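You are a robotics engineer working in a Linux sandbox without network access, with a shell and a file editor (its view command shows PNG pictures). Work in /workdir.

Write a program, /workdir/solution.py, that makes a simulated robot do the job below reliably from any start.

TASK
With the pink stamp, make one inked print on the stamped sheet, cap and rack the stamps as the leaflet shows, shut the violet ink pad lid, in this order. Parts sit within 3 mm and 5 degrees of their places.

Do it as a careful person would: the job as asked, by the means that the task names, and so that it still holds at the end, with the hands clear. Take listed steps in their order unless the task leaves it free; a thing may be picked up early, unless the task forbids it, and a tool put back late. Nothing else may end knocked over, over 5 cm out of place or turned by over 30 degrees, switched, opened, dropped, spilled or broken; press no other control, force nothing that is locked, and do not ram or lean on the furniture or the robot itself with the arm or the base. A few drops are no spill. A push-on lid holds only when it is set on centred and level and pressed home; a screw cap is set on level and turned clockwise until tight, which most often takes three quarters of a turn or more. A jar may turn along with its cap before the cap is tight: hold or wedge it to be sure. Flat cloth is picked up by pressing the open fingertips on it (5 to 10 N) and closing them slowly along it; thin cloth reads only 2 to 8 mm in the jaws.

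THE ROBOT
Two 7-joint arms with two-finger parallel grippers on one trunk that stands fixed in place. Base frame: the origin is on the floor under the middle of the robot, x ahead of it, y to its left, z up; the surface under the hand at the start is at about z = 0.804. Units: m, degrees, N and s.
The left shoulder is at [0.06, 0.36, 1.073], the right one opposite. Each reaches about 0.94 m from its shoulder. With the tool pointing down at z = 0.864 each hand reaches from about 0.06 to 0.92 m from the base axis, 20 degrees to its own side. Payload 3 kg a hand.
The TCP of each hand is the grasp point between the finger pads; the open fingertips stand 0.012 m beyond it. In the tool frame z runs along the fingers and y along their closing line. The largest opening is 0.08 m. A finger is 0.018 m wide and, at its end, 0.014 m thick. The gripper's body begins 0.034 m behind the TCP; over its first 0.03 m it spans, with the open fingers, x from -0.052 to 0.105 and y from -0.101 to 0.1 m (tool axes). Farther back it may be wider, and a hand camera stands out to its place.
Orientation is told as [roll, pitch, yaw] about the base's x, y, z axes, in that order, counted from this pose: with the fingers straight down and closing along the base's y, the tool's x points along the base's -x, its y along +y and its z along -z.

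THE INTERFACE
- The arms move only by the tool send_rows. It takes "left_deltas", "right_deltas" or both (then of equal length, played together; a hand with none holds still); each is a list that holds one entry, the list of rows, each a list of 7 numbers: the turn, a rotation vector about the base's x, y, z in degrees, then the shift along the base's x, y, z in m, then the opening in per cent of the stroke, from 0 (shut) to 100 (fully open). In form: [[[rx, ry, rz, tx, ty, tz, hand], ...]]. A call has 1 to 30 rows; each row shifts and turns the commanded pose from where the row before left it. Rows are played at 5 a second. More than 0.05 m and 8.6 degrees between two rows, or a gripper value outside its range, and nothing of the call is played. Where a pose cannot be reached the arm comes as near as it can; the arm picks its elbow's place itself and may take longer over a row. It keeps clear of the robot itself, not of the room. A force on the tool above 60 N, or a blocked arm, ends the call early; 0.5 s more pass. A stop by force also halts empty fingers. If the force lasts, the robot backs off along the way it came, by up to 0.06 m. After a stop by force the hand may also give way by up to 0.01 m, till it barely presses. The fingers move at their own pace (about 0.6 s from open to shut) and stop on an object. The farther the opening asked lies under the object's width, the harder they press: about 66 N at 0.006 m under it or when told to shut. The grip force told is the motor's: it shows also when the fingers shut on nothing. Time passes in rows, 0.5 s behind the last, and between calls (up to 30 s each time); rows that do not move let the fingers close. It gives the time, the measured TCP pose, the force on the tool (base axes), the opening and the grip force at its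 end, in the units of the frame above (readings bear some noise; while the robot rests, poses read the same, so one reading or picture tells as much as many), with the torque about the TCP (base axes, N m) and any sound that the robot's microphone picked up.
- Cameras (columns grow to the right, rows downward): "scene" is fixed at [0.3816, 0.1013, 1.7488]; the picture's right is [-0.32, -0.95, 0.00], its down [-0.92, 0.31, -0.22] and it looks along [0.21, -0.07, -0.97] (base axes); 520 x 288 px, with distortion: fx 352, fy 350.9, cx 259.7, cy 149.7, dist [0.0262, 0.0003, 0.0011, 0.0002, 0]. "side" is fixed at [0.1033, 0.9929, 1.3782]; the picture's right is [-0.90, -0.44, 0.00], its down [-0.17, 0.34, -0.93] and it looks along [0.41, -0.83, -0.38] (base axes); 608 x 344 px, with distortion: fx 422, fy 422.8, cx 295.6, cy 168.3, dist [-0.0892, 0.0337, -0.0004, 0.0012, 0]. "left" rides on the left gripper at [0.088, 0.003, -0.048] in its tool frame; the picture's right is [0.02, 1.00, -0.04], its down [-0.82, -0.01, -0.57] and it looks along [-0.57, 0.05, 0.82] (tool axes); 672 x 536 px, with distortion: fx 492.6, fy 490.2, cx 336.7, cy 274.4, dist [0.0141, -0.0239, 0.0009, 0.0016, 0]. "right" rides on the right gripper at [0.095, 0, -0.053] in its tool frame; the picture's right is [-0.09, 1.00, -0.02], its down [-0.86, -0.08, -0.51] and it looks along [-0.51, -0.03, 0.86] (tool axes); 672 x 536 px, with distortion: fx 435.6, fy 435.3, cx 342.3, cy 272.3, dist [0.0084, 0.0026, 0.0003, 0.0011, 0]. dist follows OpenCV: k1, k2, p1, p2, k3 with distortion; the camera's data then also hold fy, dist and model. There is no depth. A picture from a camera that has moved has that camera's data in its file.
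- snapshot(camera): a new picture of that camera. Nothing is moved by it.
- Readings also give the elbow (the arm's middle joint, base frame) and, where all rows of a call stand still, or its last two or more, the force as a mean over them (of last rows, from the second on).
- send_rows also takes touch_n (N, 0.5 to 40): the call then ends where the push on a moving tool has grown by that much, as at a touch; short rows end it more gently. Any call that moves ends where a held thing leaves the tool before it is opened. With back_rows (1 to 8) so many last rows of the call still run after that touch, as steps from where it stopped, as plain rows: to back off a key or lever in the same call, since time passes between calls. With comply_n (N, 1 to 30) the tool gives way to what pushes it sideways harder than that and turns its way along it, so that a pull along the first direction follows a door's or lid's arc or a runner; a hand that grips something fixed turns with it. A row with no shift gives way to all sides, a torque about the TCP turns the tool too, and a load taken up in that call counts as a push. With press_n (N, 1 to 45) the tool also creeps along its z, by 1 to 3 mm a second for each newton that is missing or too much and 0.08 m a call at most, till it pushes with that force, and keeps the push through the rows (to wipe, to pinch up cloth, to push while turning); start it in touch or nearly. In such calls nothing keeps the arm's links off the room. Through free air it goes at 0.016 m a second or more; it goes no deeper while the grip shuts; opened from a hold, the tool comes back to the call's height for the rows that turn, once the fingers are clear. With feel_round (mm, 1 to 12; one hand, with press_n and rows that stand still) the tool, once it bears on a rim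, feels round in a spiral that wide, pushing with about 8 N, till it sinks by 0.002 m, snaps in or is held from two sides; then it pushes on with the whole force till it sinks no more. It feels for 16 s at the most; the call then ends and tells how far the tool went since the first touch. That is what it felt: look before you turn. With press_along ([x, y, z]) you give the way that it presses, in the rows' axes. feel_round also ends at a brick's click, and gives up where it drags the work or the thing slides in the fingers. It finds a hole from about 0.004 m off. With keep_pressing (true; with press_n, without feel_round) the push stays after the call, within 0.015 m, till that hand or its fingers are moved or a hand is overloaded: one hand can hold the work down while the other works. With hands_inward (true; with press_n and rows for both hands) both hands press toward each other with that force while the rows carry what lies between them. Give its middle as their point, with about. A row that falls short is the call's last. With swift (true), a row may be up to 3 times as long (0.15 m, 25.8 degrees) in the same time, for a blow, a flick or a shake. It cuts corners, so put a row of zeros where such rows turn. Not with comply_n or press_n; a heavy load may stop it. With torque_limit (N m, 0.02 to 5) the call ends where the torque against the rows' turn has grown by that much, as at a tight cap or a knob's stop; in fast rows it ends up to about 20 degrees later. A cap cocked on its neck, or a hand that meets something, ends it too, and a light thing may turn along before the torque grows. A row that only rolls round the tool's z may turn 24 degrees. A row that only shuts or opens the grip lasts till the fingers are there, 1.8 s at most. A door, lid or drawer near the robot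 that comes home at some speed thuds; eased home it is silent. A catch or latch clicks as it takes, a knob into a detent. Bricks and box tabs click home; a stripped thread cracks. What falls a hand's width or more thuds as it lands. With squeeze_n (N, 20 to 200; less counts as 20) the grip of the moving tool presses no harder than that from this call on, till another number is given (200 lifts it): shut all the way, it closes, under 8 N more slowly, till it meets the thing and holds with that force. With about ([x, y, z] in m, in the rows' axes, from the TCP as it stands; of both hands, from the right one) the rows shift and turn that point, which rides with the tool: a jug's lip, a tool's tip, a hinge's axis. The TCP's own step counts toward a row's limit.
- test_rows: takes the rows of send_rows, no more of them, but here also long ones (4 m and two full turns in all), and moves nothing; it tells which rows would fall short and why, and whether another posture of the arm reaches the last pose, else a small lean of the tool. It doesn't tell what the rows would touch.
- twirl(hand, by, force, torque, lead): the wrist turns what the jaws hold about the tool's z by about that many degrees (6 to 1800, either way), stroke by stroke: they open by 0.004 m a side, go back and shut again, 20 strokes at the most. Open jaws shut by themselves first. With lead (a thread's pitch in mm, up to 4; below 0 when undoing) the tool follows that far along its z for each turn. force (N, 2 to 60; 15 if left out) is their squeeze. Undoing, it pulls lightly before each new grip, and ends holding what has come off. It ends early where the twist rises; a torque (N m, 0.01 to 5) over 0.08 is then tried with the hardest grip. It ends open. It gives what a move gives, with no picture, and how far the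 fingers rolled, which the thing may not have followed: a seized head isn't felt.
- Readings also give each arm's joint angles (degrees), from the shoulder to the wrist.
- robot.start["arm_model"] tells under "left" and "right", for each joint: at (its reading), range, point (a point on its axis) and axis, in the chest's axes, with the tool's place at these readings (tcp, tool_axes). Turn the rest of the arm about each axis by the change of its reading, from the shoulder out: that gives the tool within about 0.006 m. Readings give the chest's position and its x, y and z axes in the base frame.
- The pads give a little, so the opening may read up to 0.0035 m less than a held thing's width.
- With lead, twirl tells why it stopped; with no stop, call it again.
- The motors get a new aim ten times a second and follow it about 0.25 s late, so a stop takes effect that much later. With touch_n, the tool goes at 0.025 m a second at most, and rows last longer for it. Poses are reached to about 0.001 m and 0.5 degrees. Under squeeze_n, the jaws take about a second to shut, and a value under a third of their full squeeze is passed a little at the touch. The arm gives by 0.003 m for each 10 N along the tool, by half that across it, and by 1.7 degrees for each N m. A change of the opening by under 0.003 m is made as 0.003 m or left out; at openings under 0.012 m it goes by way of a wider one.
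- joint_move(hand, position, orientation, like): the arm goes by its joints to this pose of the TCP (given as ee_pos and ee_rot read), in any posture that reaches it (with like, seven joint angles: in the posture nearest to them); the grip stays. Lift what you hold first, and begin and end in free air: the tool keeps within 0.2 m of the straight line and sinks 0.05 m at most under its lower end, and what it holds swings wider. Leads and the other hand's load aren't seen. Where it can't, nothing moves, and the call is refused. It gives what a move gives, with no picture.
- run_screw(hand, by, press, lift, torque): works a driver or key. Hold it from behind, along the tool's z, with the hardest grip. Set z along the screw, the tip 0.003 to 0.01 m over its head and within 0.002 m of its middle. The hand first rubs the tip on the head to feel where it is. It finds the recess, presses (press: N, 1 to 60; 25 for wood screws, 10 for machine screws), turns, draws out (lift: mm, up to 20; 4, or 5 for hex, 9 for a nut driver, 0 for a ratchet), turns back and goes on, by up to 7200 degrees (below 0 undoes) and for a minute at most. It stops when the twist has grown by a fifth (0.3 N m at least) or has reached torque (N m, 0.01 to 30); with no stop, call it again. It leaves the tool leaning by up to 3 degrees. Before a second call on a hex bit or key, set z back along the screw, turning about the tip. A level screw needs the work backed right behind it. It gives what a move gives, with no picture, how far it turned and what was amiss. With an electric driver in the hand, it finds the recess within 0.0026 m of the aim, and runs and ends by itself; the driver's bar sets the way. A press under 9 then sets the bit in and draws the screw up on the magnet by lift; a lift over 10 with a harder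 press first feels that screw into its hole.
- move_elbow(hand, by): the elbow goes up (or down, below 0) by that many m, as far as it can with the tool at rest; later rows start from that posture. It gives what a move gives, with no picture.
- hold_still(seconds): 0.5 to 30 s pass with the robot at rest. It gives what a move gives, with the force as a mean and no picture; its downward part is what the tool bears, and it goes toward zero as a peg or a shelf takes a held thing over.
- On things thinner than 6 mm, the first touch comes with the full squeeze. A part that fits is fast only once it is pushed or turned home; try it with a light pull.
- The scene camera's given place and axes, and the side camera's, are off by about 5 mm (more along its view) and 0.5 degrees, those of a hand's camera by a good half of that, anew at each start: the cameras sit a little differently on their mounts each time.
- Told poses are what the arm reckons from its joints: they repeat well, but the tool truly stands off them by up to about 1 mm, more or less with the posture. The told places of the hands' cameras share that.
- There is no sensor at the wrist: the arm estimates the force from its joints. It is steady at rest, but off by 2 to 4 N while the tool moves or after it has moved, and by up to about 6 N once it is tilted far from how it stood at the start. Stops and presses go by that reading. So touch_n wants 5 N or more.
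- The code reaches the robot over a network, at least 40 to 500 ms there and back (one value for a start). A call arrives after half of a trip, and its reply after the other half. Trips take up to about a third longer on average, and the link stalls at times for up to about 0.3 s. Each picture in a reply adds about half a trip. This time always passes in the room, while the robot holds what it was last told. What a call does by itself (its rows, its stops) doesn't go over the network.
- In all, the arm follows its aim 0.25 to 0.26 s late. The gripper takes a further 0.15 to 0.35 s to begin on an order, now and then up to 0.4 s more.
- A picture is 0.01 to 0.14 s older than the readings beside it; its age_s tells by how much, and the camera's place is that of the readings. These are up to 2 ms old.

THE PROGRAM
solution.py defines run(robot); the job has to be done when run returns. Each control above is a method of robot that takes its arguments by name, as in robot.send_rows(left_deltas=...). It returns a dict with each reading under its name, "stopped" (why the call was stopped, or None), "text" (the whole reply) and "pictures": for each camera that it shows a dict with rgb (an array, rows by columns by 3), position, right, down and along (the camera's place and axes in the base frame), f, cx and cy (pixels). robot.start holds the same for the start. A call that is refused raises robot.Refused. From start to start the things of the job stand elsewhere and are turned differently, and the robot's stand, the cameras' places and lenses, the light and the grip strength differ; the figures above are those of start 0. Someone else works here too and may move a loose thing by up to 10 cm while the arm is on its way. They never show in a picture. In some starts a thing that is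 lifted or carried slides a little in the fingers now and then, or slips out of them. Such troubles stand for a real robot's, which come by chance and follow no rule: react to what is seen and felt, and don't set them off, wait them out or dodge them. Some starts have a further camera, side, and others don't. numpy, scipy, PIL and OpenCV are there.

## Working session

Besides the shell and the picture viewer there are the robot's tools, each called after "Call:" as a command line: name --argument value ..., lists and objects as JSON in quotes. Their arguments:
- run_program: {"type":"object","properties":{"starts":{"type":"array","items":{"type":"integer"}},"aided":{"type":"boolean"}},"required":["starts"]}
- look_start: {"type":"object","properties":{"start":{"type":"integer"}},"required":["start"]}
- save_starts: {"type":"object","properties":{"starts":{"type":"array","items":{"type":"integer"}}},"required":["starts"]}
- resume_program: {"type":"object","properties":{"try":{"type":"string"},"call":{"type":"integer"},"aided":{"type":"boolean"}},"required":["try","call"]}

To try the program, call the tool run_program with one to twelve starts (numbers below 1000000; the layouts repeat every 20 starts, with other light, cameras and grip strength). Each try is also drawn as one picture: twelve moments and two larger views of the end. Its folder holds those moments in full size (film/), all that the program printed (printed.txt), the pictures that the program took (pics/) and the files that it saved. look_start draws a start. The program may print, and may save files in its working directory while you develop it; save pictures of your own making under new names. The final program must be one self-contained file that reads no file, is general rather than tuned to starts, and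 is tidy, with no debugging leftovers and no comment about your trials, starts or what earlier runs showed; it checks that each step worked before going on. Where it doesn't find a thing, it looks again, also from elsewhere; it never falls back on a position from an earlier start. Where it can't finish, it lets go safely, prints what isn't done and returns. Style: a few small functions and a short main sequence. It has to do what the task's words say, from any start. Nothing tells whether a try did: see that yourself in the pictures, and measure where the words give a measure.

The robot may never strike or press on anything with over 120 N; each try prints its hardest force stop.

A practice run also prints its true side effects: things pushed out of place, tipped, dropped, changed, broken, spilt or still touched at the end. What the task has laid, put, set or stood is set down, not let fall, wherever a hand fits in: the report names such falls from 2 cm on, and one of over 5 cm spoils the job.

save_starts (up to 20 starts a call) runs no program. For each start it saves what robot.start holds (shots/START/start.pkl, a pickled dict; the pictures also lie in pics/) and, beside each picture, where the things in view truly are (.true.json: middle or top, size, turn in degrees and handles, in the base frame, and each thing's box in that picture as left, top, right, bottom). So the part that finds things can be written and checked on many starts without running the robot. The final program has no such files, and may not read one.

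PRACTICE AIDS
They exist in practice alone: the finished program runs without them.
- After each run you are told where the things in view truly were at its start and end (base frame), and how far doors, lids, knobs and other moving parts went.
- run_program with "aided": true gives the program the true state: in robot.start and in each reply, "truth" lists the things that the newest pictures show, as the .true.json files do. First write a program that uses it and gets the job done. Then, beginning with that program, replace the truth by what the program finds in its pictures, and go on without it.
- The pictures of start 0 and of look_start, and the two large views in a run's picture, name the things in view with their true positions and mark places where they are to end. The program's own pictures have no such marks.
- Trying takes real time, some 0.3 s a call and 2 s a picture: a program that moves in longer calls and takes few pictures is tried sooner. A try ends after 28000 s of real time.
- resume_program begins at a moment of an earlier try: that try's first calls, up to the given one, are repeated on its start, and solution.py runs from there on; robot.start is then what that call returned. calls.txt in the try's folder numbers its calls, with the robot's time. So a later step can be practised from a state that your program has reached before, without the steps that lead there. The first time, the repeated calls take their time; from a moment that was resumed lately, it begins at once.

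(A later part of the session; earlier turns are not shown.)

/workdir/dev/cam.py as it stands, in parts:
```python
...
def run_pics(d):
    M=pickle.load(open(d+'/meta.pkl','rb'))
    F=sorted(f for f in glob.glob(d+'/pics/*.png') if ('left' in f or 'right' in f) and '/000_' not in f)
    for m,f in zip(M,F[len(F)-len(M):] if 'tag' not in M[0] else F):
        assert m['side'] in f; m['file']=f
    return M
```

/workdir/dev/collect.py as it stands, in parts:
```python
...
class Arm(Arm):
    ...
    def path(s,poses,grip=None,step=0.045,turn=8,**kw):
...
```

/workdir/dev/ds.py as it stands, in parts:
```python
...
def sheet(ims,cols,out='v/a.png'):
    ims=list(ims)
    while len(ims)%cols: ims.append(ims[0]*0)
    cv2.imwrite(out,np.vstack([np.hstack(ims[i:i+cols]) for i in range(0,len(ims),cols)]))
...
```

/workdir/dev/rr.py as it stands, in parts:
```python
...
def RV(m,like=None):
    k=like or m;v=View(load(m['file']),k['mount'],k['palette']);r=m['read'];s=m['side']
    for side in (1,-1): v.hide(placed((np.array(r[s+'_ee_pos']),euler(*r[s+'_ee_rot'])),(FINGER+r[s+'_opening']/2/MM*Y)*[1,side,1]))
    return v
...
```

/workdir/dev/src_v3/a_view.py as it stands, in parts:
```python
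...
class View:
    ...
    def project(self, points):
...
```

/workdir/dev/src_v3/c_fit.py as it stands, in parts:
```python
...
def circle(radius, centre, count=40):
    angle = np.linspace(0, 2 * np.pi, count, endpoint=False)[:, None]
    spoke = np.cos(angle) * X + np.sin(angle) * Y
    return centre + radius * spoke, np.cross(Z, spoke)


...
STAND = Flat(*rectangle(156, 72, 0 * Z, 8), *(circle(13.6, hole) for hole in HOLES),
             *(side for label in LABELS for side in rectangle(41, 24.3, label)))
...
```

```bash
cd /workdir && grep "lowered\|on rim\|stand \|load\|stopped" runs/037_start136/log.txt | awk '/stand /{f=1} f' | grep -B6 -A5 "on rim" | cut -c1-130 | head -60; grep "stand " runs/037_start138/log.txt | head -16; python - <<'E'
import sys;sys.path[:0]=['dev']
from rr import *
ims=[]
for run in ('037_start138','037_start136'):
    M=run_pics('runs/'+run)
    I=[int(l.split()[1]) for l in open('runs/%s/log.txt'%run) if l.startswith('      stand')]
    for i in (I[:12:2] if run[-1]=='8' else I[2:20:3]):
        v=RV(M[i]);im=(255*(v.rgb[:,:,::-1]/255.)**.6).astype(np.uint8);p=M[i+1]['stand']
        for q in v.project(p[0]+p[1].apply(STAND.wire[0])): cv2.circle(im,(int(q[0]+.5),int(q[1]+.5)),1,(0,0,255),-1)
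        im=cv2.resize(im[::-1,::-1],None,fx=.56,fy=.56,interpolation=cv2.INTER_AREA);cv2.putText(im,run[-3:]+' %d'%i,(3,290),0,.5,(0,255,255));ims.append(im)
sheet(ims,4)
E
```

```text
      load 28 [0.7139 0.0309 0.8388] s 0.65 [  1.4   0.3 -15.8] [-0.1  0.2] o15.8
      stand 28 [ 0.6998 -0.0165  0.8137] s 0.66 
      t 302.2 right [0.7124, 0.03, 0.8484] 0.0158 [-0.2, -0.7, -0.3] ['stopped in row 5 (right hand): the force on the tool change
   lowered [-0.49 -0.04  1.72]
      load 29 [0.7139 0.0311 0.8315] s 0.63 [  1.8   0.6 -16.9] [-0.1  0.2] o15.8
      stand 29 [ 0.6998 -0.0164  0.8135] s 0.62 
   on rim [ 0.89  0.28 -0.85] [0.64 0.47 0.  ]
      load 30 [0.7141 0.031  0.8405] s 0.64 [  1.5   0.2 -17.5] [-0.1  0.2] o15.8
      stand 30 [ 0.6997 -0.0166  0.8135] s 0.66 
      load 31 [0.7138 0.0308 0.8406] s 0.65 [  1.3  -0.  -15.9] [-0.1  0.2] o16.2
      stand 31 [ 0.6999 -0.0166  0.8139] s 0.67 
      t 324.4 right [0.7123, 0.0299, 0.8408] 0.0162 [-0.2, 0.2, 0.5] ['stopped in row 15 (right hand): the force on the tool chang
--
      load 43 [ 0.712  -0.0164  0.8382] s 0.65 [  1.5   0.6 -15.8] [-0.4 -0.1] o16.2
      stand 43 [ 0.6995 -0.0164  0.8144] s 0.58 
      t 479.7 right [0.7103, -0.0177, 0.8486] 0.0162 [-1.0, -1.0, -0.8] ['stopped in row 5 (right hand): the force on the tool cha
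   lowered [-0.06  0.1   1.21]
      load 44 [ 0.7119 -0.0172  0.8319] s 0.65 [  1.8   0.2 -16.6] [-0.4 -0.1] o16.2
      stand 44 [ 0.6996 -0.0166  0.8148] s 0.55 
   on rim [-0.03 -0.01  0.03] [ 0.21 -0.05  0.  ]
      load 45 [ 0.7108 -0.0175  0.8423] s 0.66 [  0.6   0.2 -15. ] [-0.4 -0.1] o16.2
      stand 45 [ 0.6996 -0.0165  0.8142] s 0.61 
      load 46 [ 0.7129 -0.0174  0.8363] s 0.64 [  1.9   0.1 -17. ] [-0.4 -0.1] o16.2
      stand 46 [ 0.6998 -0.0166  0.8141] s 0.59 
      t 502.2 right [0.7101, -0.0181, 0.8403] 0.0162 [0.8, -1.8, -0.1] ['stopped in row 15 (right hand): the force on the tool cha
--
      load 58 [ 0.7087 -0.065   0.8397] s 0.59 [  1.6   0.2 -16.7] [ 4.5 -0.1] o15.8
      stand 58 [ 0.6998 -0.0165  0.8149] s 0.53 
      t 653.1 right [0.7061, -0.0661, 0.8479] 0.0158 [0.1, -0.6, 0.5] ['stopped in row 7 (right hand): the force on the tool chang
   lowered [-0.48 -0.04 -0.67]
      load 59 [ 0.709  -0.0653  0.8309] s 0.53 [  1.6   0.1 -17.1] [ 4.5 -0.1] o15.8
      stand 59 [ 0.6993 -0.0168  0.8149] s 0.57 
   on rim [-1.38 -0.35  1.12] [-1.35 -0.15  0.  ]
      load 60 [ 0.7108 -0.0651  0.8397] s 0.57 [  1.3   0.4 -17.4] [ 4.5 -0.1] o15.8
      stand 60 [ 0.6994 -0.0167  0.8149] s 0.53 
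      load 61 [ 0.7104 -0.0653  0.8384] s 0.58 [  1.    0.1 -17.1] [ 4.5 -0.1] o15.8
      stand 61 [ 0.6995 -0.0167  0.8148] s 0.54 
      t 668.2 right [0.7082, -0.065, 0.8492] 0.0158 [0.2, 0.0, -0.3] ['stopped in row 4 (right hand): the force on the tool change
   lowered [0.09 0.4  1.44]
      load 62 [ 0.7104 -0.0645  0.8325] s 0.58 [  0.9   0.1 -16.9] [ 4.5 -0.1] o15.8
      stand 62 [ 0.6993 -0.0167  0.8149] s 0.52 
   on rim [ 0.54  0.13 -0.44] [2.01 0.87 0.  ]
      load 63 [ 0.7085 -0.0658  0.8413] s 0.58 [  1.1   0.2 -17.3] [ 4.5 -0.1] o15.8
      stand 63 [ 0.6995 -0.0167  0.8146] s 0.54 
      load 64 [ 0.7084 -0.066   0.8396] s 0.58 [  1.   -0.  -16.9] [ 4.5 -0.1] o15.8
      stand 64 [ 0.6995 -0.0168  0.8148] s 0.52 
      t 690.4 right [0.7057, -0.0654, 0.8419] 0.0158 [0.9, -0.9, -1.0] ['stopped in row 14 (right hand): the force on the tool cha
   stand 4 0.85
      stand 24 [0.7198 0.1676 0.8169] s 0.69 
      stand 25 [0.7197 0.1677 0.8168] s 0.58 
      stand 26 [0.7199 0.1676 0.8171] s 0.56 
      stand 27 [0.72   0.1675 0.8171] s 0.65 
      stand 40 [0.719  0.1674 0.8174] s 0.67 
      stand 41 [0.7189 0.1674 0.8168] s 0.45 
      stand 42 [0.7192 0.1675 0.817 ] s 0.44 
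      stand 43 [0.7185 0.1675 0.8174] s 0.63 
      stand 52 [0.7192 0.1675 0.8173] s 0.59 
      stand 53 [0.7187 0.1677 0.818 ] s 0.38 
      stand 54 [0.7189 0.1675 0.8177] s 0.38 
      stand 55 [0.7186 0.1675 0.818 ] s 0.49 
      stand 68 [0.7183 0.1674 0.8182] s 0.59 
      stand 69 [0.7189 0.1673 0.8181] s 0.55 
      stand 70 [0.7185 0.1674 0.8183] s 0.48 
```

View /workdir/v/a.png

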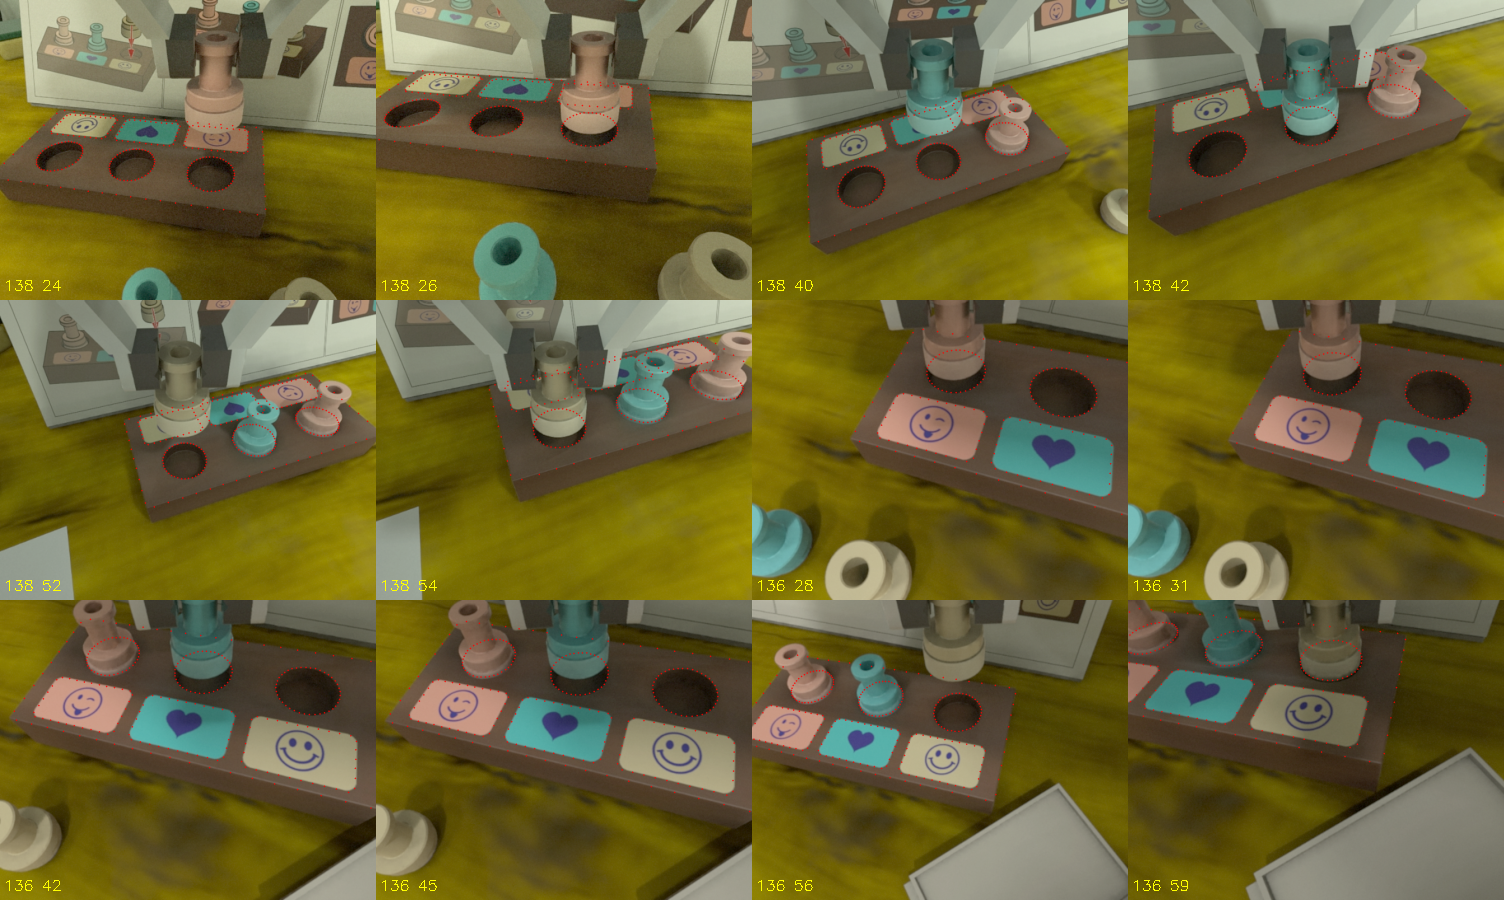

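```bash
cd /workdir && wc -l src/*.py && cat dev/build.py && cat src/a_view.py src/b_cal.py
```

```text
   68 src/a_view.py
   83 src/b_cal.py
  141 src/c_fit.py
  295 src/d_find.py
  251 src/e_hand.py
  642 src/f_job.py
   38 src/z_debug.py
 1518 total
import glob,sys
open(sys.argv[1] if len(sys.argv)>1 else '/workdir/dev/sol.py','w').write(''.join(open(f).read() for f in sorted(glob.glob('/workdir/src/*.py'))))
import itertools
from contextlib import suppress

import cv2
import numpy as np
from scipy.optimize import least_squares
from scipy.spatial.transform import Rotation as Rot

MM = 0.001
X, Y, Z = np.eye(3)
RANDOM = np.random.default_rng(0)
NOMINAL_TOP = 0.80                          # rough table height, only to aim the first pictures
DESK = ((0.22, -0.70), (1.00, 0.65))        # the searched area: lowest and highest x, y


class Trouble(Exception):
    """A step did not go as planned."""


def unit(v):
    return v / (np.linalg.norm(v, axis=-1, keepdims=True) + 1e-12)


def euler(roll=0.0, pitch=0.0, yaw=0.0):
    return Rot.from_euler("xyz", [roll, pitch, yaw], degrees=True)


class View:
    """A picture together with the camera that took it."""

    def __init__(self, picture, mount=np.zeros(6), palette=None):
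        self.palette = palette
        self.rgb = np.ascontiguousarray(picture["rgb"], np.uint8)
        self.clear = np.ones(self.rgb.shape[:2], np.float32)
        self.lens = np.array([[picture["f"], 0, picture["cx"]],
                              [0, picture.get("fy", picture["f"]), picture["cy"]], [0, 0, 1]])
        self.dist = np.array(picture.get("dist", np.zeros(5)), float)
        self.told_pos = np.array(picture["position"], float)
        self.told_axes = np.array([picture[k] for k in ("right", "down", "along")], float).T
        self.remount(mount)

    def remount(self, mount):
        """Correct the told camera pose by a shift and a turn in the camera's own axes."""
        self.pos = self.told_pos + self.told_axes @ mount[:3]
        self.axes = self.told_axes @ Rot.from_rotvec(mount[3:]).as_matrix()

    def project(self, points):
        local = (points - self.pos) @ self.axes
        depth = np.maximum(local[..., 2], 1e-3)
        x, y = local[..., 0] / depth, local[..., 1] / depth
        k1, k2, p1, p2, k3 = self.dist
        r2 = np.minimum(x * x + y * y, 1.5)
        radial = 1 + r2 * (k1 + r2 * (k2 + r2 * k3))
        u = x * radial + 2 * p1 * x * y + p2 * (r2 + 2 * x * x)
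        v = y * radial + 2 * p2 * x * y + p1 * (r2 + 2 * y * y)
        return np.stack([u, v], -1) * np.diag(self.lens)[:2] + self.lens[:2, 2]

    def hide(self, corners):
        """Mark what a convex body with these corners covers as not in view."""
        cv2.fillConvexPoly(self.clear, cv2.convexHull(self.project(corners).astype(np.int32)), 0)

    def rays(self, pixels):
        flat = cv2.undistortPoints(np.array(pixels, float).reshape(-1, 1, 2), self.lens, self.dist)[:, 0]
        return unit(np.c_[flat, np.ones(len(flat))] @ self.axes.T)

    def sample(self, image, points):
        """The image's values where an (m, n, 3) array of points shows; zero outside the picture."""
        return cv2.remap(image, self.project(points).astype(np.float32), None, cv2.INTER_LINEAR)


# ---------------------------------------------------------------- camera mounts, table, leaflet

def level_grid(low, high, step, z):
    """An (m, n, 3) array of points at height z; rows run along x and columns along y."""
    x, y = np.meshgrid(np.arange(low[0], high[0], step), np.arange(low[1], high[1], step), indexing="ij")
    return np.dstack([x, y, np.full(x.shape, z)])


def features(view):
    """SIFT features of the picture and of its plan view, as camera-frame rays and descriptors."""
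    sift = cv2.SIFT_create(1500, contrastThreshold=0.008, enable_precise_upscale=True)
    grey = (255 * np.sqrt(view.rgb.mean(2) / 255)).astype(np.uint8)
    keys, described = sift.detectAndCompute(grey, None)
    step = 0.7 * MM
    plan = view.sample(grey, level_grid(*DESK, step, NOMINAL_TOP))
    inside = cv2.erode((plan > 0).astype(np.uint8), np.ones((15, 15)))
    plan_keys, plan_described = sift.detectAndCompute(plan, inside)
    spots = np.array([(*k.pt[::-1], 0) for k in plan_keys]) * step + [*DESK[0], NOMINAL_TOP]
    pixels = np.r_[[k.pt for k in keys], view.project(spots)]
    return view.rays(pixels) @ view.axes, np.r_[described, plan_described]


def crossing(a, rays_a, b, rays_b):
    """Where pairs of rays meet, by how much they miss, and the sine of their angle."""
    rays_a, rays_b, base = rays_a @ a.axes.T, rays_b @ b.axes.T, b.pos - a.pos
    normal = np.cross(rays_a, rays_b)
    sine = np.linalg.norm(normal, axis=1) + 1e-9
    reach = (np.cross(base, rays_b) * normal).sum(1) / sine ** 2
    return a.pos + rays_a * reach[:, None], normal @ base / sine, sine


def matched_rays(views):
    pairs = []
    for (a, (rays_a, keys_a)), (b, (rays_b, keys_b)) in itertools.combinations(
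            [(view, features(view)) for view in views], 2):
        good = [m for m, rival in cv2.BFMatcher().knnMatch(keys_a, keys_b, k=2)
                if m.distance < 0.78 * rival.distance]
        rays_a, rays_b = rays_a[[m.queryIdx for m in good]], rays_b[[m.trainIdx for m in good]]
        points, miss, sine = crossing(a, rays_a, b, rays_b)
        sane = (abs(miss) < 15 * MM) & (sine > 0.15) & (abs(points[:, 2] - NOMINAL_TOP - 0.05) < 0.09)
        pairs.append((a, rays_a[sane], b, rays_b[sane]))
    return pairs


def calibrate(views, top):
    """From one hand's pictures of a table of this height: the error of its camera's mount, and 3-D points."""
    pairs = matched_rays(views)

    def triangulate(mount):
        for view in views:
            view.remount(mount)
        return [np.concatenate(column) for column in zip(*(crossing(*pair) for pair in pairs))]

    def residuals(mount, on_table):
        points, miss, sine = triangulate(mount)
        errors = np.r_[miss, on_table * sine * (points[:, 2] - top)] / (0.7 * MM)
        return np.r_[0.4 * np.sign(errors) * np.sqrt(np.log1p(errors ** 2)), mount[:3] / 0.003, mount[3:] / 0.005]

    mount, on_table = np.zeros(6), False
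    for band in (12, 4, 2):
        mount = least_squares(residuals, mount, x_scale=MM, args=(on_table,)).x
        points, miss, _ = triangulate(mount)
        on_table = abs(points[:, 2] - top) < band * MM
    if DEBUG: print("   calibrated", (mount * 1e3).round(1), on_table.sum(), len(points))
    if on_table.sum() < 15:
        raise Trouble("pictures and touch disagree about the table's height")
    return mount, points[abs(miss) < MM]


def leaflet_plane(points, top):
    """The sloping face that rises behind the work, as (normal toward the robot, offset)."""
    raised = points[points[:, 2] > top + 0.032]
    best, plane = 15, (-X, -DESK[1][0])
    for trio in RANDOM.choice(raised, (600, 3)) if len(raised) > best else []:
        normal = unit(np.cross(trio[1] - trio[0], trio[2] - trio[0]))
        near = raised[abs((raised - trio[0]) @ normal) < 2 * MM]
        if abs(normal[0]) > 0.5 and len(near) > best:
            normal = np.linalg.svd(near - near.mean(0), full_matrices=False)[2][2]
            normal *= -np.sign(normal[0])
            best, plane = len(near), (normal, near.mean(0) @ normal)
    return plane
```

```bash
cd /workdir && cat src/c_fit.py src/d_find.py
```

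```text
# ---------------------------------------------------------------- wire models fitted to edges

def log_colour(rgb, blur):
    """Per pixel: log brightness, log red over green and log blue over green."""
    red, green, blue = cv2.split(np.log(cv2.GaussianBlur(rgb.astype(np.float32), (0, 0), blur) + 8))
    return np.dstack([(red + green + blue) / 3, red - green, blue - green])


def edge_maps(view):
    """The picture's edges as doubled-angle vectors, one map for each of BLURS."""
    if not hasattr(view, "edges"):
        colour = log_colour(view.rgb, 0.8)
        dx, dy = cv2.Scharr(colour, -1, 1, 0) / 32, cv2.Scharr(colour, -1, 0, 1) / 32
        doubled = np.dstack([(dx * dx - dy * dy).sum(2), (2 * dx * dy).sum(2)])
        strength = np.sqrt(np.linalg.norm(doubled, axis=2)) + 1e-6
        doubled /= (strength * (0.012 + 1.6 * cv2.GaussianBlur(strength, (0, 0), 2.5)))[..., None]
        view.edges = [cv2.GaussianBlur(doubled, (0, 0), blur) for blur in BLURS]
    return view.edges


def edge_support(view, points, tangents, level=0):
    """How well an edge of the picture runs along each tangent, for (poses, points, 3) arrays."""
    pixels = view.project(points)
    du, dv = np.moveaxis(view.project(points + 0.3 * MM * tangents) - pixels, -1, 0)
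    edges = cv2.remap(edge_maps(view)[level], pixels.astype(np.float32), None, cv2.INTER_LINEAR)
    return (edges[..., 0] * (dv * dv - du * du) - 2 * edges[..., 1] * du * dv) / (du * du + dv * dv + 1e-9)


def fit(views, wire, pose, shifts, turns=(), rounds=12):
    """Move a pose (position, rotation) till its wire model lies on the pictures' edges.

    shifts and turns are vectors that give the directions and ranges of the search.
    Returns the pose and the mean edge support of what is in view."""
    moves = np.array([[*v, 0, 0, 0] for v in shifts] + [[0, 0, 0, *v] for v in turns])
    mean, spread = np.zeros(len(moves)), np.eye(len(moves))
    place, rot = pose
    for count in [900] + [220] * rounds + [1]:
        trials = np.clip(mean + RANDOM.standard_normal((count, len(moves))) @ np.linalg.cholesky(spread).T, -4, 4)
        trials[0] = mean
        steps = trials @ moves
        places, rots = place + steps[:, :3], Rot.from_rotvec(steps[:, 3:], degrees=True) * rot
        back, support = rots.inv().as_matrix(), []
        for view in views:
            points, tangents = wire(view, (places[0], rots[0]))
            points = points @ back + places[:, None]
            scatter = view.project(points[:30]).std(0).mean()
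            support.append(edge_support(view, points, tangents @ back, np.searchsorted(BLURS[1:], scatter / 3)))
        support = np.concatenate(support, 1)
        score = support.mean(1)
        best = trials[np.argsort(0.002 * (trials ** 2).sum(1) - score)[:20]]
        spread = 0.25 * spread + 0.75 * (best - best.mean(0)).T @ (best - best.mean(0)) / len(best)
        mean = best[:8].mean(0)
    return (places[0], rots[0]), score[0] / max(0.55, np.mean(support != 0))


def circle(radius, centre, count=40):
    angle = np.linspace(0, 2 * np.pi, count, endpoint=False)[:, None]
    spoke = np.cos(angle) * X + np.sin(angle) * Y
    return centre + radius * spoke, np.cross(Z, spoke)


def line(start, end, gap=1.5):
    count = max(2, int(np.linalg.norm(end - start) / gap))
    points = start + (np.arange(count)[:, None] + 0.5) / count * (end - start)
    return points, np.tile(unit(end - start), (count, 1))


def rectangle(width, depth, centre, gap=4):
    corners = centre + np.array([[1, 1, 0], [-1, 1, 0], [-1, -1, 0], [1, -1, 0]]) * [width / 2, depth / 2, 0]
    return [line(corners[i - 1], corners[i], gap) for i in range(4)]


def joined(curves):
    """Curves drawn in millimetres as one wire model in metres."""
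    points, tangents = map(np.concatenate, zip(*curves))
    return points * MM, tangents


class Flat:
    """Wire model whose edges all show from above."""

    def __init__(self, *curves):
        self.wire = joined(curves)

    def __call__(self, view, pose):
        return self.wire


class Turned:
    """Wire model of a round part, from its sections (height, outer and inner radius in mm) bottom to top.

    Its origin is the middle of its height."""

    def __init__(self, name, *sections):
        self.name = name
        heights, self.outer, self.inner = np.array(sections, float).T
        self.levels = np.r_[0, np.cumsum(heights)] - heights.sum() / 2
        self.half, self.radius = self.levels[-1] * MM, self.outer.max() * MM
        self.rings = []
        outer = np.r_[0, self.outer, 0]
        for level, below, above in zip(self.levels, outer, outer[1:]):
            self.rings += [circle(r, level * Z, int(3.5 * r)) for r in {below, above} if r and below != above]
        self.rings += [circle(self.inner[i], self.levels[i] * Z, 30) for i in (0, -1) if self.inner[i]]

    def solid(self, points):
        height, radius = points[..., 2] / MM, np.hypot(points[..., 0], points[..., 1]) / MM
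        section = np.searchsorted(self.levels[1:-1], height)
        return (abs(height) < self.levels[-1]) & (radius < self.outer[section] - 0.1) & (radius >= self.inner[section])

    def depth(self, rot):
        """How far the part reaches below its middle when it is turned like this."""
        upward = np.clip(rot.apply(Z)[2], -1, 1)
        lowest_ends = np.minimum(upward * self.levels[:-1], upward * self.levels[1:])
        return MM * np.max(self.outer * np.sqrt(1 - upward ** 2) - lowest_ends)

    def __call__(self, view, pose):
        place, rot = pose
        eye = rot.inv().apply(view.pos - place)
        side = unit(np.cross(Z, eye))
        limbs = [line(sign * r * side + low * Z, sign * r * side + high * Z)
                 for low, high, r in zip(self.levels, self.levels[1:], self.outer) for sign in (1, -1)]
        points, tangents = joined(self.rings + limbs)
        sight = points + unit(eye - points) * np.geomspace(0.5 * MM, 40 * MM, 28)[:, None, None]
        seen = ~self.solid(sight).any(0)
        return points[seen], tangents[seen]


BLURS = (0.5, 1.2, 2.5, 5.0)
KNOB = [(15.6, 6.6, 0), (2.8, 8.9, 3.85)]
STAMP = Turned("stamp", (2.7, 9.0, 0), (5.4, 10.8, 0), (5.3, 12.15, 0), *KNOB)
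CAP = Turned("cap", (8.0, 13.08, 10.93), (1.6, 13.08, 0))
CAPPED = Turned("capped stamp", (9.8, 13.08, 0), (6.1, 12.15, 0), *KNOB)
HOLES = np.array([[-48, 12, 0], [0, 12, 0], [48, 12, 0]])
LABELS = HOLES - 32 * Y
STAND = Flat(*rectangle(156, 72, 0 * Z, 8), *(circle(13.6, hole) for hole in HOLES),
             *(side for label in LABELS for side in rectangle(41, 24.3, label)))
PAD = Flat(*rectangle(82.3, 51.6, -30 * Y), *rectangle(86.5, 56.5, -30 * Y - Z))
LID = Flat(*rectangle(88.9, 57.6, 29.4 * Y - 0.4 * Z))
STAND_HEIGHT, HINGE_HEIGHT = 24 * MM, 8.5 * MM


# ---------------------------------------------------------------- finding the things

SURE = 0.53                                 # edge support from which a part counts as seen
COLOURS = ("pink", "teal", "cream")
HUES = {"pink": (-22, 30), "cream": (-72, 19), "teal": (180, 30), "violet": (80, 45)}   # middle, half width


def palette_of(views):
    """The log colour of white paper in these pictures, and that of the table's wood relative to it."""
    colours = np.concatenate([log_colour(view.rgb, 1.2)[::4, ::4].reshape(-1, 3) for view in views])
    blue = colours @ [1, -1 / 3, 2 / 3]
    white = np.median(colours[blue > np.percentile(blue, 92)], 0)
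    return {"white": white, "wood": np.median(colours[colours[:, 2] < np.median(colours[:, 2])], 0) - white}


def tint_at(view, points):
    """Log colour relative to white at an (m, n, 3) array of points, and which of them are in view."""
    if not hasattr(view, "tint"):
        view.tint = np.dstack([log_colour(view.rgb, 1.0) - view.palette["white"], view.clear])
    tint = view.sample(view.tint.astype(np.float32), points)
    return tint[..., :3], tint[..., 3] > 0.99


def has_hue(tint, colour):
    middle, width = HUES[colour]
    chroma = (tint[..., 1] + 1j * tint[..., 2]) * np.exp(-1j * np.radians(middle))
    return (abs(np.angle(chroma, deg=True)) < width) & (abs(chroma) > 0.09) & (tint[..., 2] > -0.7)


def smooth(image, pixels):
    return cv2.GaussianBlur(image.astype(np.float32), (0, 0), pixels)


def peaks(score, grid, count, floor):
    tops = (score == cv2.dilate(score, np.ones((11, 11)))) & (score > floor)
    return grid[tops][np.argsort(-score[tops])[:count]]


def placed(pose, offsets):
    """Points given in millimetres in a pose's own axes."""
    return pose[0] + MM * np.asarray(offsets) @ pose[1].as_matrix().T


def best_fit(views, wire, poses, shifts, turns=()):
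    """The best of the fits from several first guesses."""
    if len(poses) > 1:
        poses = [max((fit(views, wire, pose, shifts, turns, 5) for pose in poses), key=lambda f: f[1])[0]]
        shifts, turns = 0.4 * np.array(shifts), 0.4 * np.array(turns)
    return fit(views, wire, poses[0], shifts, turns)


def colour_at(view, points):
    """The name of the stamp colour that prevails at these points, or None."""
    tint = tint_at(view, points[None])[0]
    shares = [np.mean(has_hue(tint, colour) & (tint[..., 0] > -1.4)) for colour in COLOURS]
    return COLOURS[np.argmax(shares)] if max(shares) > 0.4 else None


def in_front(leaflet, points):
    """How far the points are from the leaflet's face, on the robot's side."""
    return points @ leaflet[0] - leaflet[1]


def covers(pose, low, high, points):
    """Which points lie over a rectangle given by two corners in millimetres in a pose's own axes."""
    local = ((points - pose[0]) @ pose[1].as_matrix())[..., :2] / MM
    return ((local > low) & (local < high)).all(-1)


def ground(desk, points):
    """The points, moved up or down onto what lies there: the stand, the pad or the table."""
    height = np.maximum(STAND_HEIGHT * covers(desk.stand, (-78, -36), (78, 36), points),
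                        HINGE_HEIGHT * covers(desk.pad, (-43, -58), (43, 58), points))
    return points * [1, 1, 0] + np.multiply.outer(desk.top + height, Z)


def part_seeds(view, desk, colour, near, within):
    """Places in the picture where a small patch of this colour stands out from its surroundings."""
    grid = ground(desk, level_grid(*DESK, 2 * MM, desk.top)) + 0.012 * Z
    tint, seen = tint_at(view, grid)
    soft = smooth(tint * [0.4, 1, 1], 1.2)
    around = [np.linalg.norm(soft - np.roll(soft, step[:2], (0, 1)), axis=2)
              for step in circle(13, 0 * Z, 12)[0].round().astype(int)]
    contrast = np.minimum(np.sort(around, 0)[2], 0.6) * has_hue(smooth(tint, 1), colour) * (tint[..., 0] > -1.6)
    score = smooth(cv2.morphologyEx(contrast, cv2.MORPH_OPEN, np.ones((4, 4))), 4)
    free = seen & (in_front(desk.leaflet, grid) > 0.02) & (np.linalg.norm((grid - near)[..., :2], axis=2) < within)
    return peaks(score * free, grid, 6, 0.03)


def fit_upright(view, desk, shape, seed):
    return fit([view], shape, (ground(desk, seed) + shape.half * Z, euler()), np.diag([4, 4, 0.7]) * MM)


def shows_plainly(view, shape, pose):
    """Whether a part lies well inside the picture, and a stamp is not seen end-on, like any round patch."""
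    pixel, slant = view.project(pose[0]), abs(pose[1].apply(Z) @ unit(pose[0] - view.pos))
    return min(*pixel, *(view.rgb.shape[1::-1] - pixel)) > 25 and (shape is CAP or slant < 0.88)


def fit_tumbled(views, desk, shape, seed):
    """Fit a part that lies or leans anyhow near the seed. A second picture tells its height."""
    rots = [euler(), euler(180)] + [euler(0, tilt, yaw) for tilt in (25, 55, 80, 98, 120) for yaw in range(0, 360, 20)]
    around = level_grid(np.full(2, -0.012), np.full(2, 0.013), 2 * MM, 0).reshape(-1, 3)
    view, sight, guesses = views[0], seed - views[0].pos, []
    for rot in rots:
        middle = seed + sight * (ground(desk, seed)[2] + shape.depth(rot) - seed[2]) / sight[2]
        points, tangents = (rot.apply(column[::2]) for column in shape(view, (middle, rot)))
        support = edge_support(view, middle + around[:, None] + points, tangents, 1).mean(1)
        pose = middle + around[support.argmax()], rot
        guesses.append((pose, support.max() * len(points) ** 0.3 * shows_plainly(view, shape, pose)))
    guesses = [pose for pose, _ in sorted(guesses, key=lambda guess: -guess[1])[:5]]
    shifts = [1.5 * MM * X, 1.5 * MM * Y, (8 if len(views) > 1 else 1) * MM * unit(sight)]
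    pose, support = best_fit(views, shape, guesses, shifts, 6 * np.eye(3))
    on_labels = covers(desk.stand, (-70, -32), (70, 5), pose[0])     # their pictures give edges of their own
    return pose, (support - 0.1 * on_labels) * shows_plainly(view, shape, pose)


def is_fallen(pose):
    return abs(pose[1].apply(Z)[2]) < 0.7


def is_tidy(desk, shape, pose):
    """Whether a part stands level on the table itself, a stamp on its die."""
    upward = pose[1].apply(Z)[2]
    return (abs(upward) if shape is CAP else upward) > 0.97 and abs(pose[0][2] - shape.half - desk.top) < 4 * MM


def gapes(view, cap):
    """Whether the mouth of a cap that lies flat shows from above."""
    mouth, along = joined([circle(CAP.inner[0], CAP.levels[-1] * Z)])
    if DEBUG: print("   gape", edge_support(view, cap[0] + mouth[None], along).mean().round(2))
    return edge_support(view, cap[0] + mouth[None], along).mean() > 0.5


def ranked(fits, view, shape, colour, least):
    """Those of the fits that have enough edge support and the right colour, the best first."""
    if DEBUG: print("   seed", colour, shape.name, sorted(round(float(f[1]), 2) for f in fits)[::-1])
    core = np.concatenate([circle(4.5, share * shape.levels[-1] * Z, 12)[0] for share in (-0.2, 0.2, 0.6)])
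    return [(pose, support) for pose, support in sorted(fits, key=lambda found: -found[1])
            if support > least and colour_at(view, placed(pose, core)) == colour]


def find_standing(view, desk, shape, colour, near=np.zeros(3), within=2.0):
    """The pose of a part of this shape and colour that stands on the table, or None."""
    fits = [fit_upright(view, desk, shape, seed) for seed in part_seeds(view, desk, colour, near, within)]
    for pose, support in ranked(fits, view, shape, colour, SURE):
        if shape is CAP and fit_upright(view, desk, STAMP, pose[0])[1] > max(SURE, support - 0.28):
            continue                            # a stamp's foot looks much like a cap
        if is_tidy(desk, shape, pose):
            return (pose[0], euler(180)) if shape is CAP and gapes(view, pose) else pose
    return None


def find_tumbled(views, desk, shape, colour, near=np.zeros(3), within=2.0):
    """Poses in which a part of this shape and colour may lie, the likeliest first."""
    fits = [fit_tumbled(views, desk, shape, seed) for seed in part_seeds(views[0], desk, colour, near, within)]
    if DEBUG and fits: [show("tumbled", view, shape, *max(fits, key=lambda f: f[1])) for view in views]
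    poses = []
    for pose, _ in ranked(fits, views[0], shape, colour, 0.62 if shape is CAP else 0.44):
        is_new = all(level_distance(pose[0], place) > 0.01 for place, _ in poses)
        if is_new and (shape is not CAP or fit_tumbled(views, desk, STAMP, pose[0])[1] < 0.44):
            poses.append(pose)
    return poses


def hue_map(views, colour, grid, lightest=1.0):
    """For each grid point, the share of the pictures in which it has this colour."""
    tints = [tint_at(view, grid) for view in views]
    votes = sum(has_hue(tint, colour) & (tint[..., 0] < lightest) & seen for tint, seen in tints)
    return votes / (0.5 + sum(seen for _, seen in tints))


def nearest_views(views, point, count=3):
    """The pictures that have this point closest to their middle."""
    return sorted(views, key=lambda view: np.linalg.norm(view.project(point) - view.lens[:2, 2] * [1, 0.8]))[:count]


def find_stand(views, desk):
    """The pose of the stand's top and the colours of its labels, or None."""
    grid = level_grid(*DESK, 2 * MM, desk.top + STAND_HEIGHT)
    teal = smooth(hue_map(views, "teal", grid), 8) * (in_front(desk.leaflet, grid) > 0)
    for seed in peaks(teal, grid, 3, 0.05):
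        close, guesses = nearest_views(views, seed), []
        for yaw, label in itertools.product(range(0, 360, 15), LABELS):
            pose = placed((seed, euler(yaw=yaw)), -label), euler(yaw=yaw)
            if set(label_colours(close[0], pose)) == set(COLOURS):
                guesses.append(pose)
        if guesses:
            pose, support = best_fit(close, STAND, guesses, [4 * MM * X, 4 * MM * Y, MM * Z], [6 * Z])
            if DEBUG: print("   stand", len(guesses), round(support, 2))
            if support > 0.5 and set(label_colours(close[0], pose)) == set(COLOURS):
                return pose, label_colours(close[0], pose)
    return None


def label_colours(view, stand):
    patch = np.array([[x, y, 0] for x in (-15, -12, 12, 15) for y in (-6, 0, 6)])
    return [colour_at(view, placed(stand, label + patch)) for label in LABELS]


def lid_support(views, pad):
    """The best edge support for an open lid that is hinged at this pose."""
    turns = (pad[1] * Rot.from_rotvec(np.outer(np.arange(80), X), degrees=True)).inv().as_matrix()
    points, tangents = LID.wire
    return np.mean([edge_support(view, pad[0] + points @ turns, tangents @ turns, 1) for view in views], (0, 2)).max()


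def find_pad(views, desk):
    """The pose of the open violet pad (origin on the hinge, y away from the felt), or None."""
    grid = level_grid(*DESK, MM, desk.top + HINGE_HEIGHT / 2)
    rim = hue_map(views, "violet", grid, -0.8) > 0.4
    count, patches = cv2.connectedComponents(cv2.dilate(rim.astype(np.uint8), np.ones((5, 5))))
    for patch in np.argsort(-np.bincount(patches[rim], minlength=count))[:min(3, count - 1)]:
        centre, (long, short), yaw = cv2.minAreaRect(grid[rim & (patches == patch)][:, :2].astype(np.float32))
        rot = euler(yaw=yaw + 90 * (long < short))
        centre = np.r_[centre, desk.top + HINGE_HEIGHT]
        close = nearest_views(views, centre, 4)
        pad, support = fit(close, PAD, (placed((centre, rot), 30 * Y), rot), np.diag([3, 3, 0.5]) * MM, [4 * Z])
        if DEBUG: print("   pad", round(support, 2), long, short)
        if support > 0.35 and min(long, short) > 0.03:
            sides = pad, (placed(pad, -60 * Y), euler(yaw=180) * pad[1])
            if DEBUG: print("   sides", [lid_support(close, side).round(2) for side in sides])
            likely = desk.pad[1].apply(Y) if desk.pad else 0.1 * X      # as before, or away from the user
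            return max(sides, key=lambda side: lid_support(close, side) + side[1].apply(Y) @ likely)
    return None


def paper_and_ink(views, grid):
    """Which points of a level grid are clean paper, and which are inked paper."""
    clean, inked, count = 0, 0, 0.5
    for view in views:
        tint, seen = tint_at(view, grid)
        relief = tint[..., 0] - cv2.morphologyEx(tint[..., 0], cv2.MORPH_CLOSE, np.ones((9, 9)))
        neutral = (abs(tint[..., 1]) < 0.12) & (abs(tint[..., 2] + 0.03) < 0.17) & (tint[..., 0] > -1.0)
        clean = clean + (seen & neutral & (relief > -0.12))
        inked = inked + (seen & (tint[..., 2] > 0.12) & (relief < -0.15))
        count = count + seen
    return clean / count > 0.28, inked / count > 0.28


def clearance(free):
    return cv2.distanceTransform(np.pad(free, 1).astype(np.uint8), cv2.DIST_L2, 5)[1:-1, 1:-1]


def find_blank(views, desk):
    """A roomy blank place near the prints that the stamped sheet already bears, or None."""
    grid = level_grid(*DESK, MM, desk.top)
    clean, inked = paper_and_ink(views, grid)
    free = (in_front(desk.leaflet, grid) > 5 * MM) & ~covers(desk.pad, (-55, -70), (55, 70), grid)
    paper = cv2.morphologyEx((clean & free).astype(np.uint8), cv2.MORPH_CLOSE, np.ones((15, 15)))
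    count, sheets = cv2.connectedComponents(paper)
    prints = np.bincount(sheets[inked & free & (paper > 0)], minlength=count)
    if prints.max() < 150:
        return None
    sheet = free & (sheets == prints.argmax())
    room = MM * clearance(sheet & clean & ~inked)
    handy = np.median(grid[sheet & inked], 0) - 0.05 * X
    score = np.minimum(room, 0.055) - 0.2 * np.linalg.norm(grid - handy, axis=2)
    if DEBUG: print("   blank", np.sort(prints)[-3:], room.flat[score.argmax()], score.max())
    return grid.reshape(-1, 3)[score.argmax()] if room.flat[score.argmax()] > 0.02 else None


def bare_wood(view, grid):
    """Which points of a level grid show the table itself."""
    tint, seen = tint_at(view, grid)
    tint, wood = smooth(tint, 1), view.palette["wood"]
    return seen & (abs(tint[..., 1] - wood[1]) < 0.15) & (tint[..., 2] < 0.55 * wood[2])


def find_bare(view, desk, near):
    """A clear place on the table close to this one."""
    grid = level_grid(near[:2] - 0.16, near[:2] + 0.16, 2 * MM, desk.top)
    wood = cv2.morphologyEx(bare_wood(view, grid).astype(np.uint8), cv2.MORPH_CLOSE, np.ones((5, 5)))
    score = np.minimum(2 * MM * clearance(wood), 0.08) - 0.3 * np.linalg.norm((grid - near)[..., :2], axis=2)
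    return grid.reshape(-1, 3)[score.argmax()]


def hits_leaflet(desk, place, yaw):
    """Whether the gripper's body would touch the leaflet with the fingers at this place."""
    corners = placed((place, euler(yaw=yaw)), [[35, 101, 45], [35, -101, 45], [-105, 0, 60]])
    return in_front(desk.leaflet, corners).min() < 5 * MM


def finger_marks(place, yaw):
    """The points of a level plane on which the open fingers come down, as an (m, n, 3) array."""
    marks = level_grid((-12, 17), (13, 38), 2, 0)
    return placed((place, euler(yaw=yaw)), np.r_[marks, -marks])


def crowding(view, desk, place, yaw):
    """From 0, where a hand that takes something here meets nothing else, up to 2."""
    marks = finger_marks(np.r_[place[:2], desk.top + 0.012], yaw)
    return np.mean(~bare_wood(view, marks) & tint_at(view, marks)[1]) + hits_leaflet(desk, place, yaw)
```

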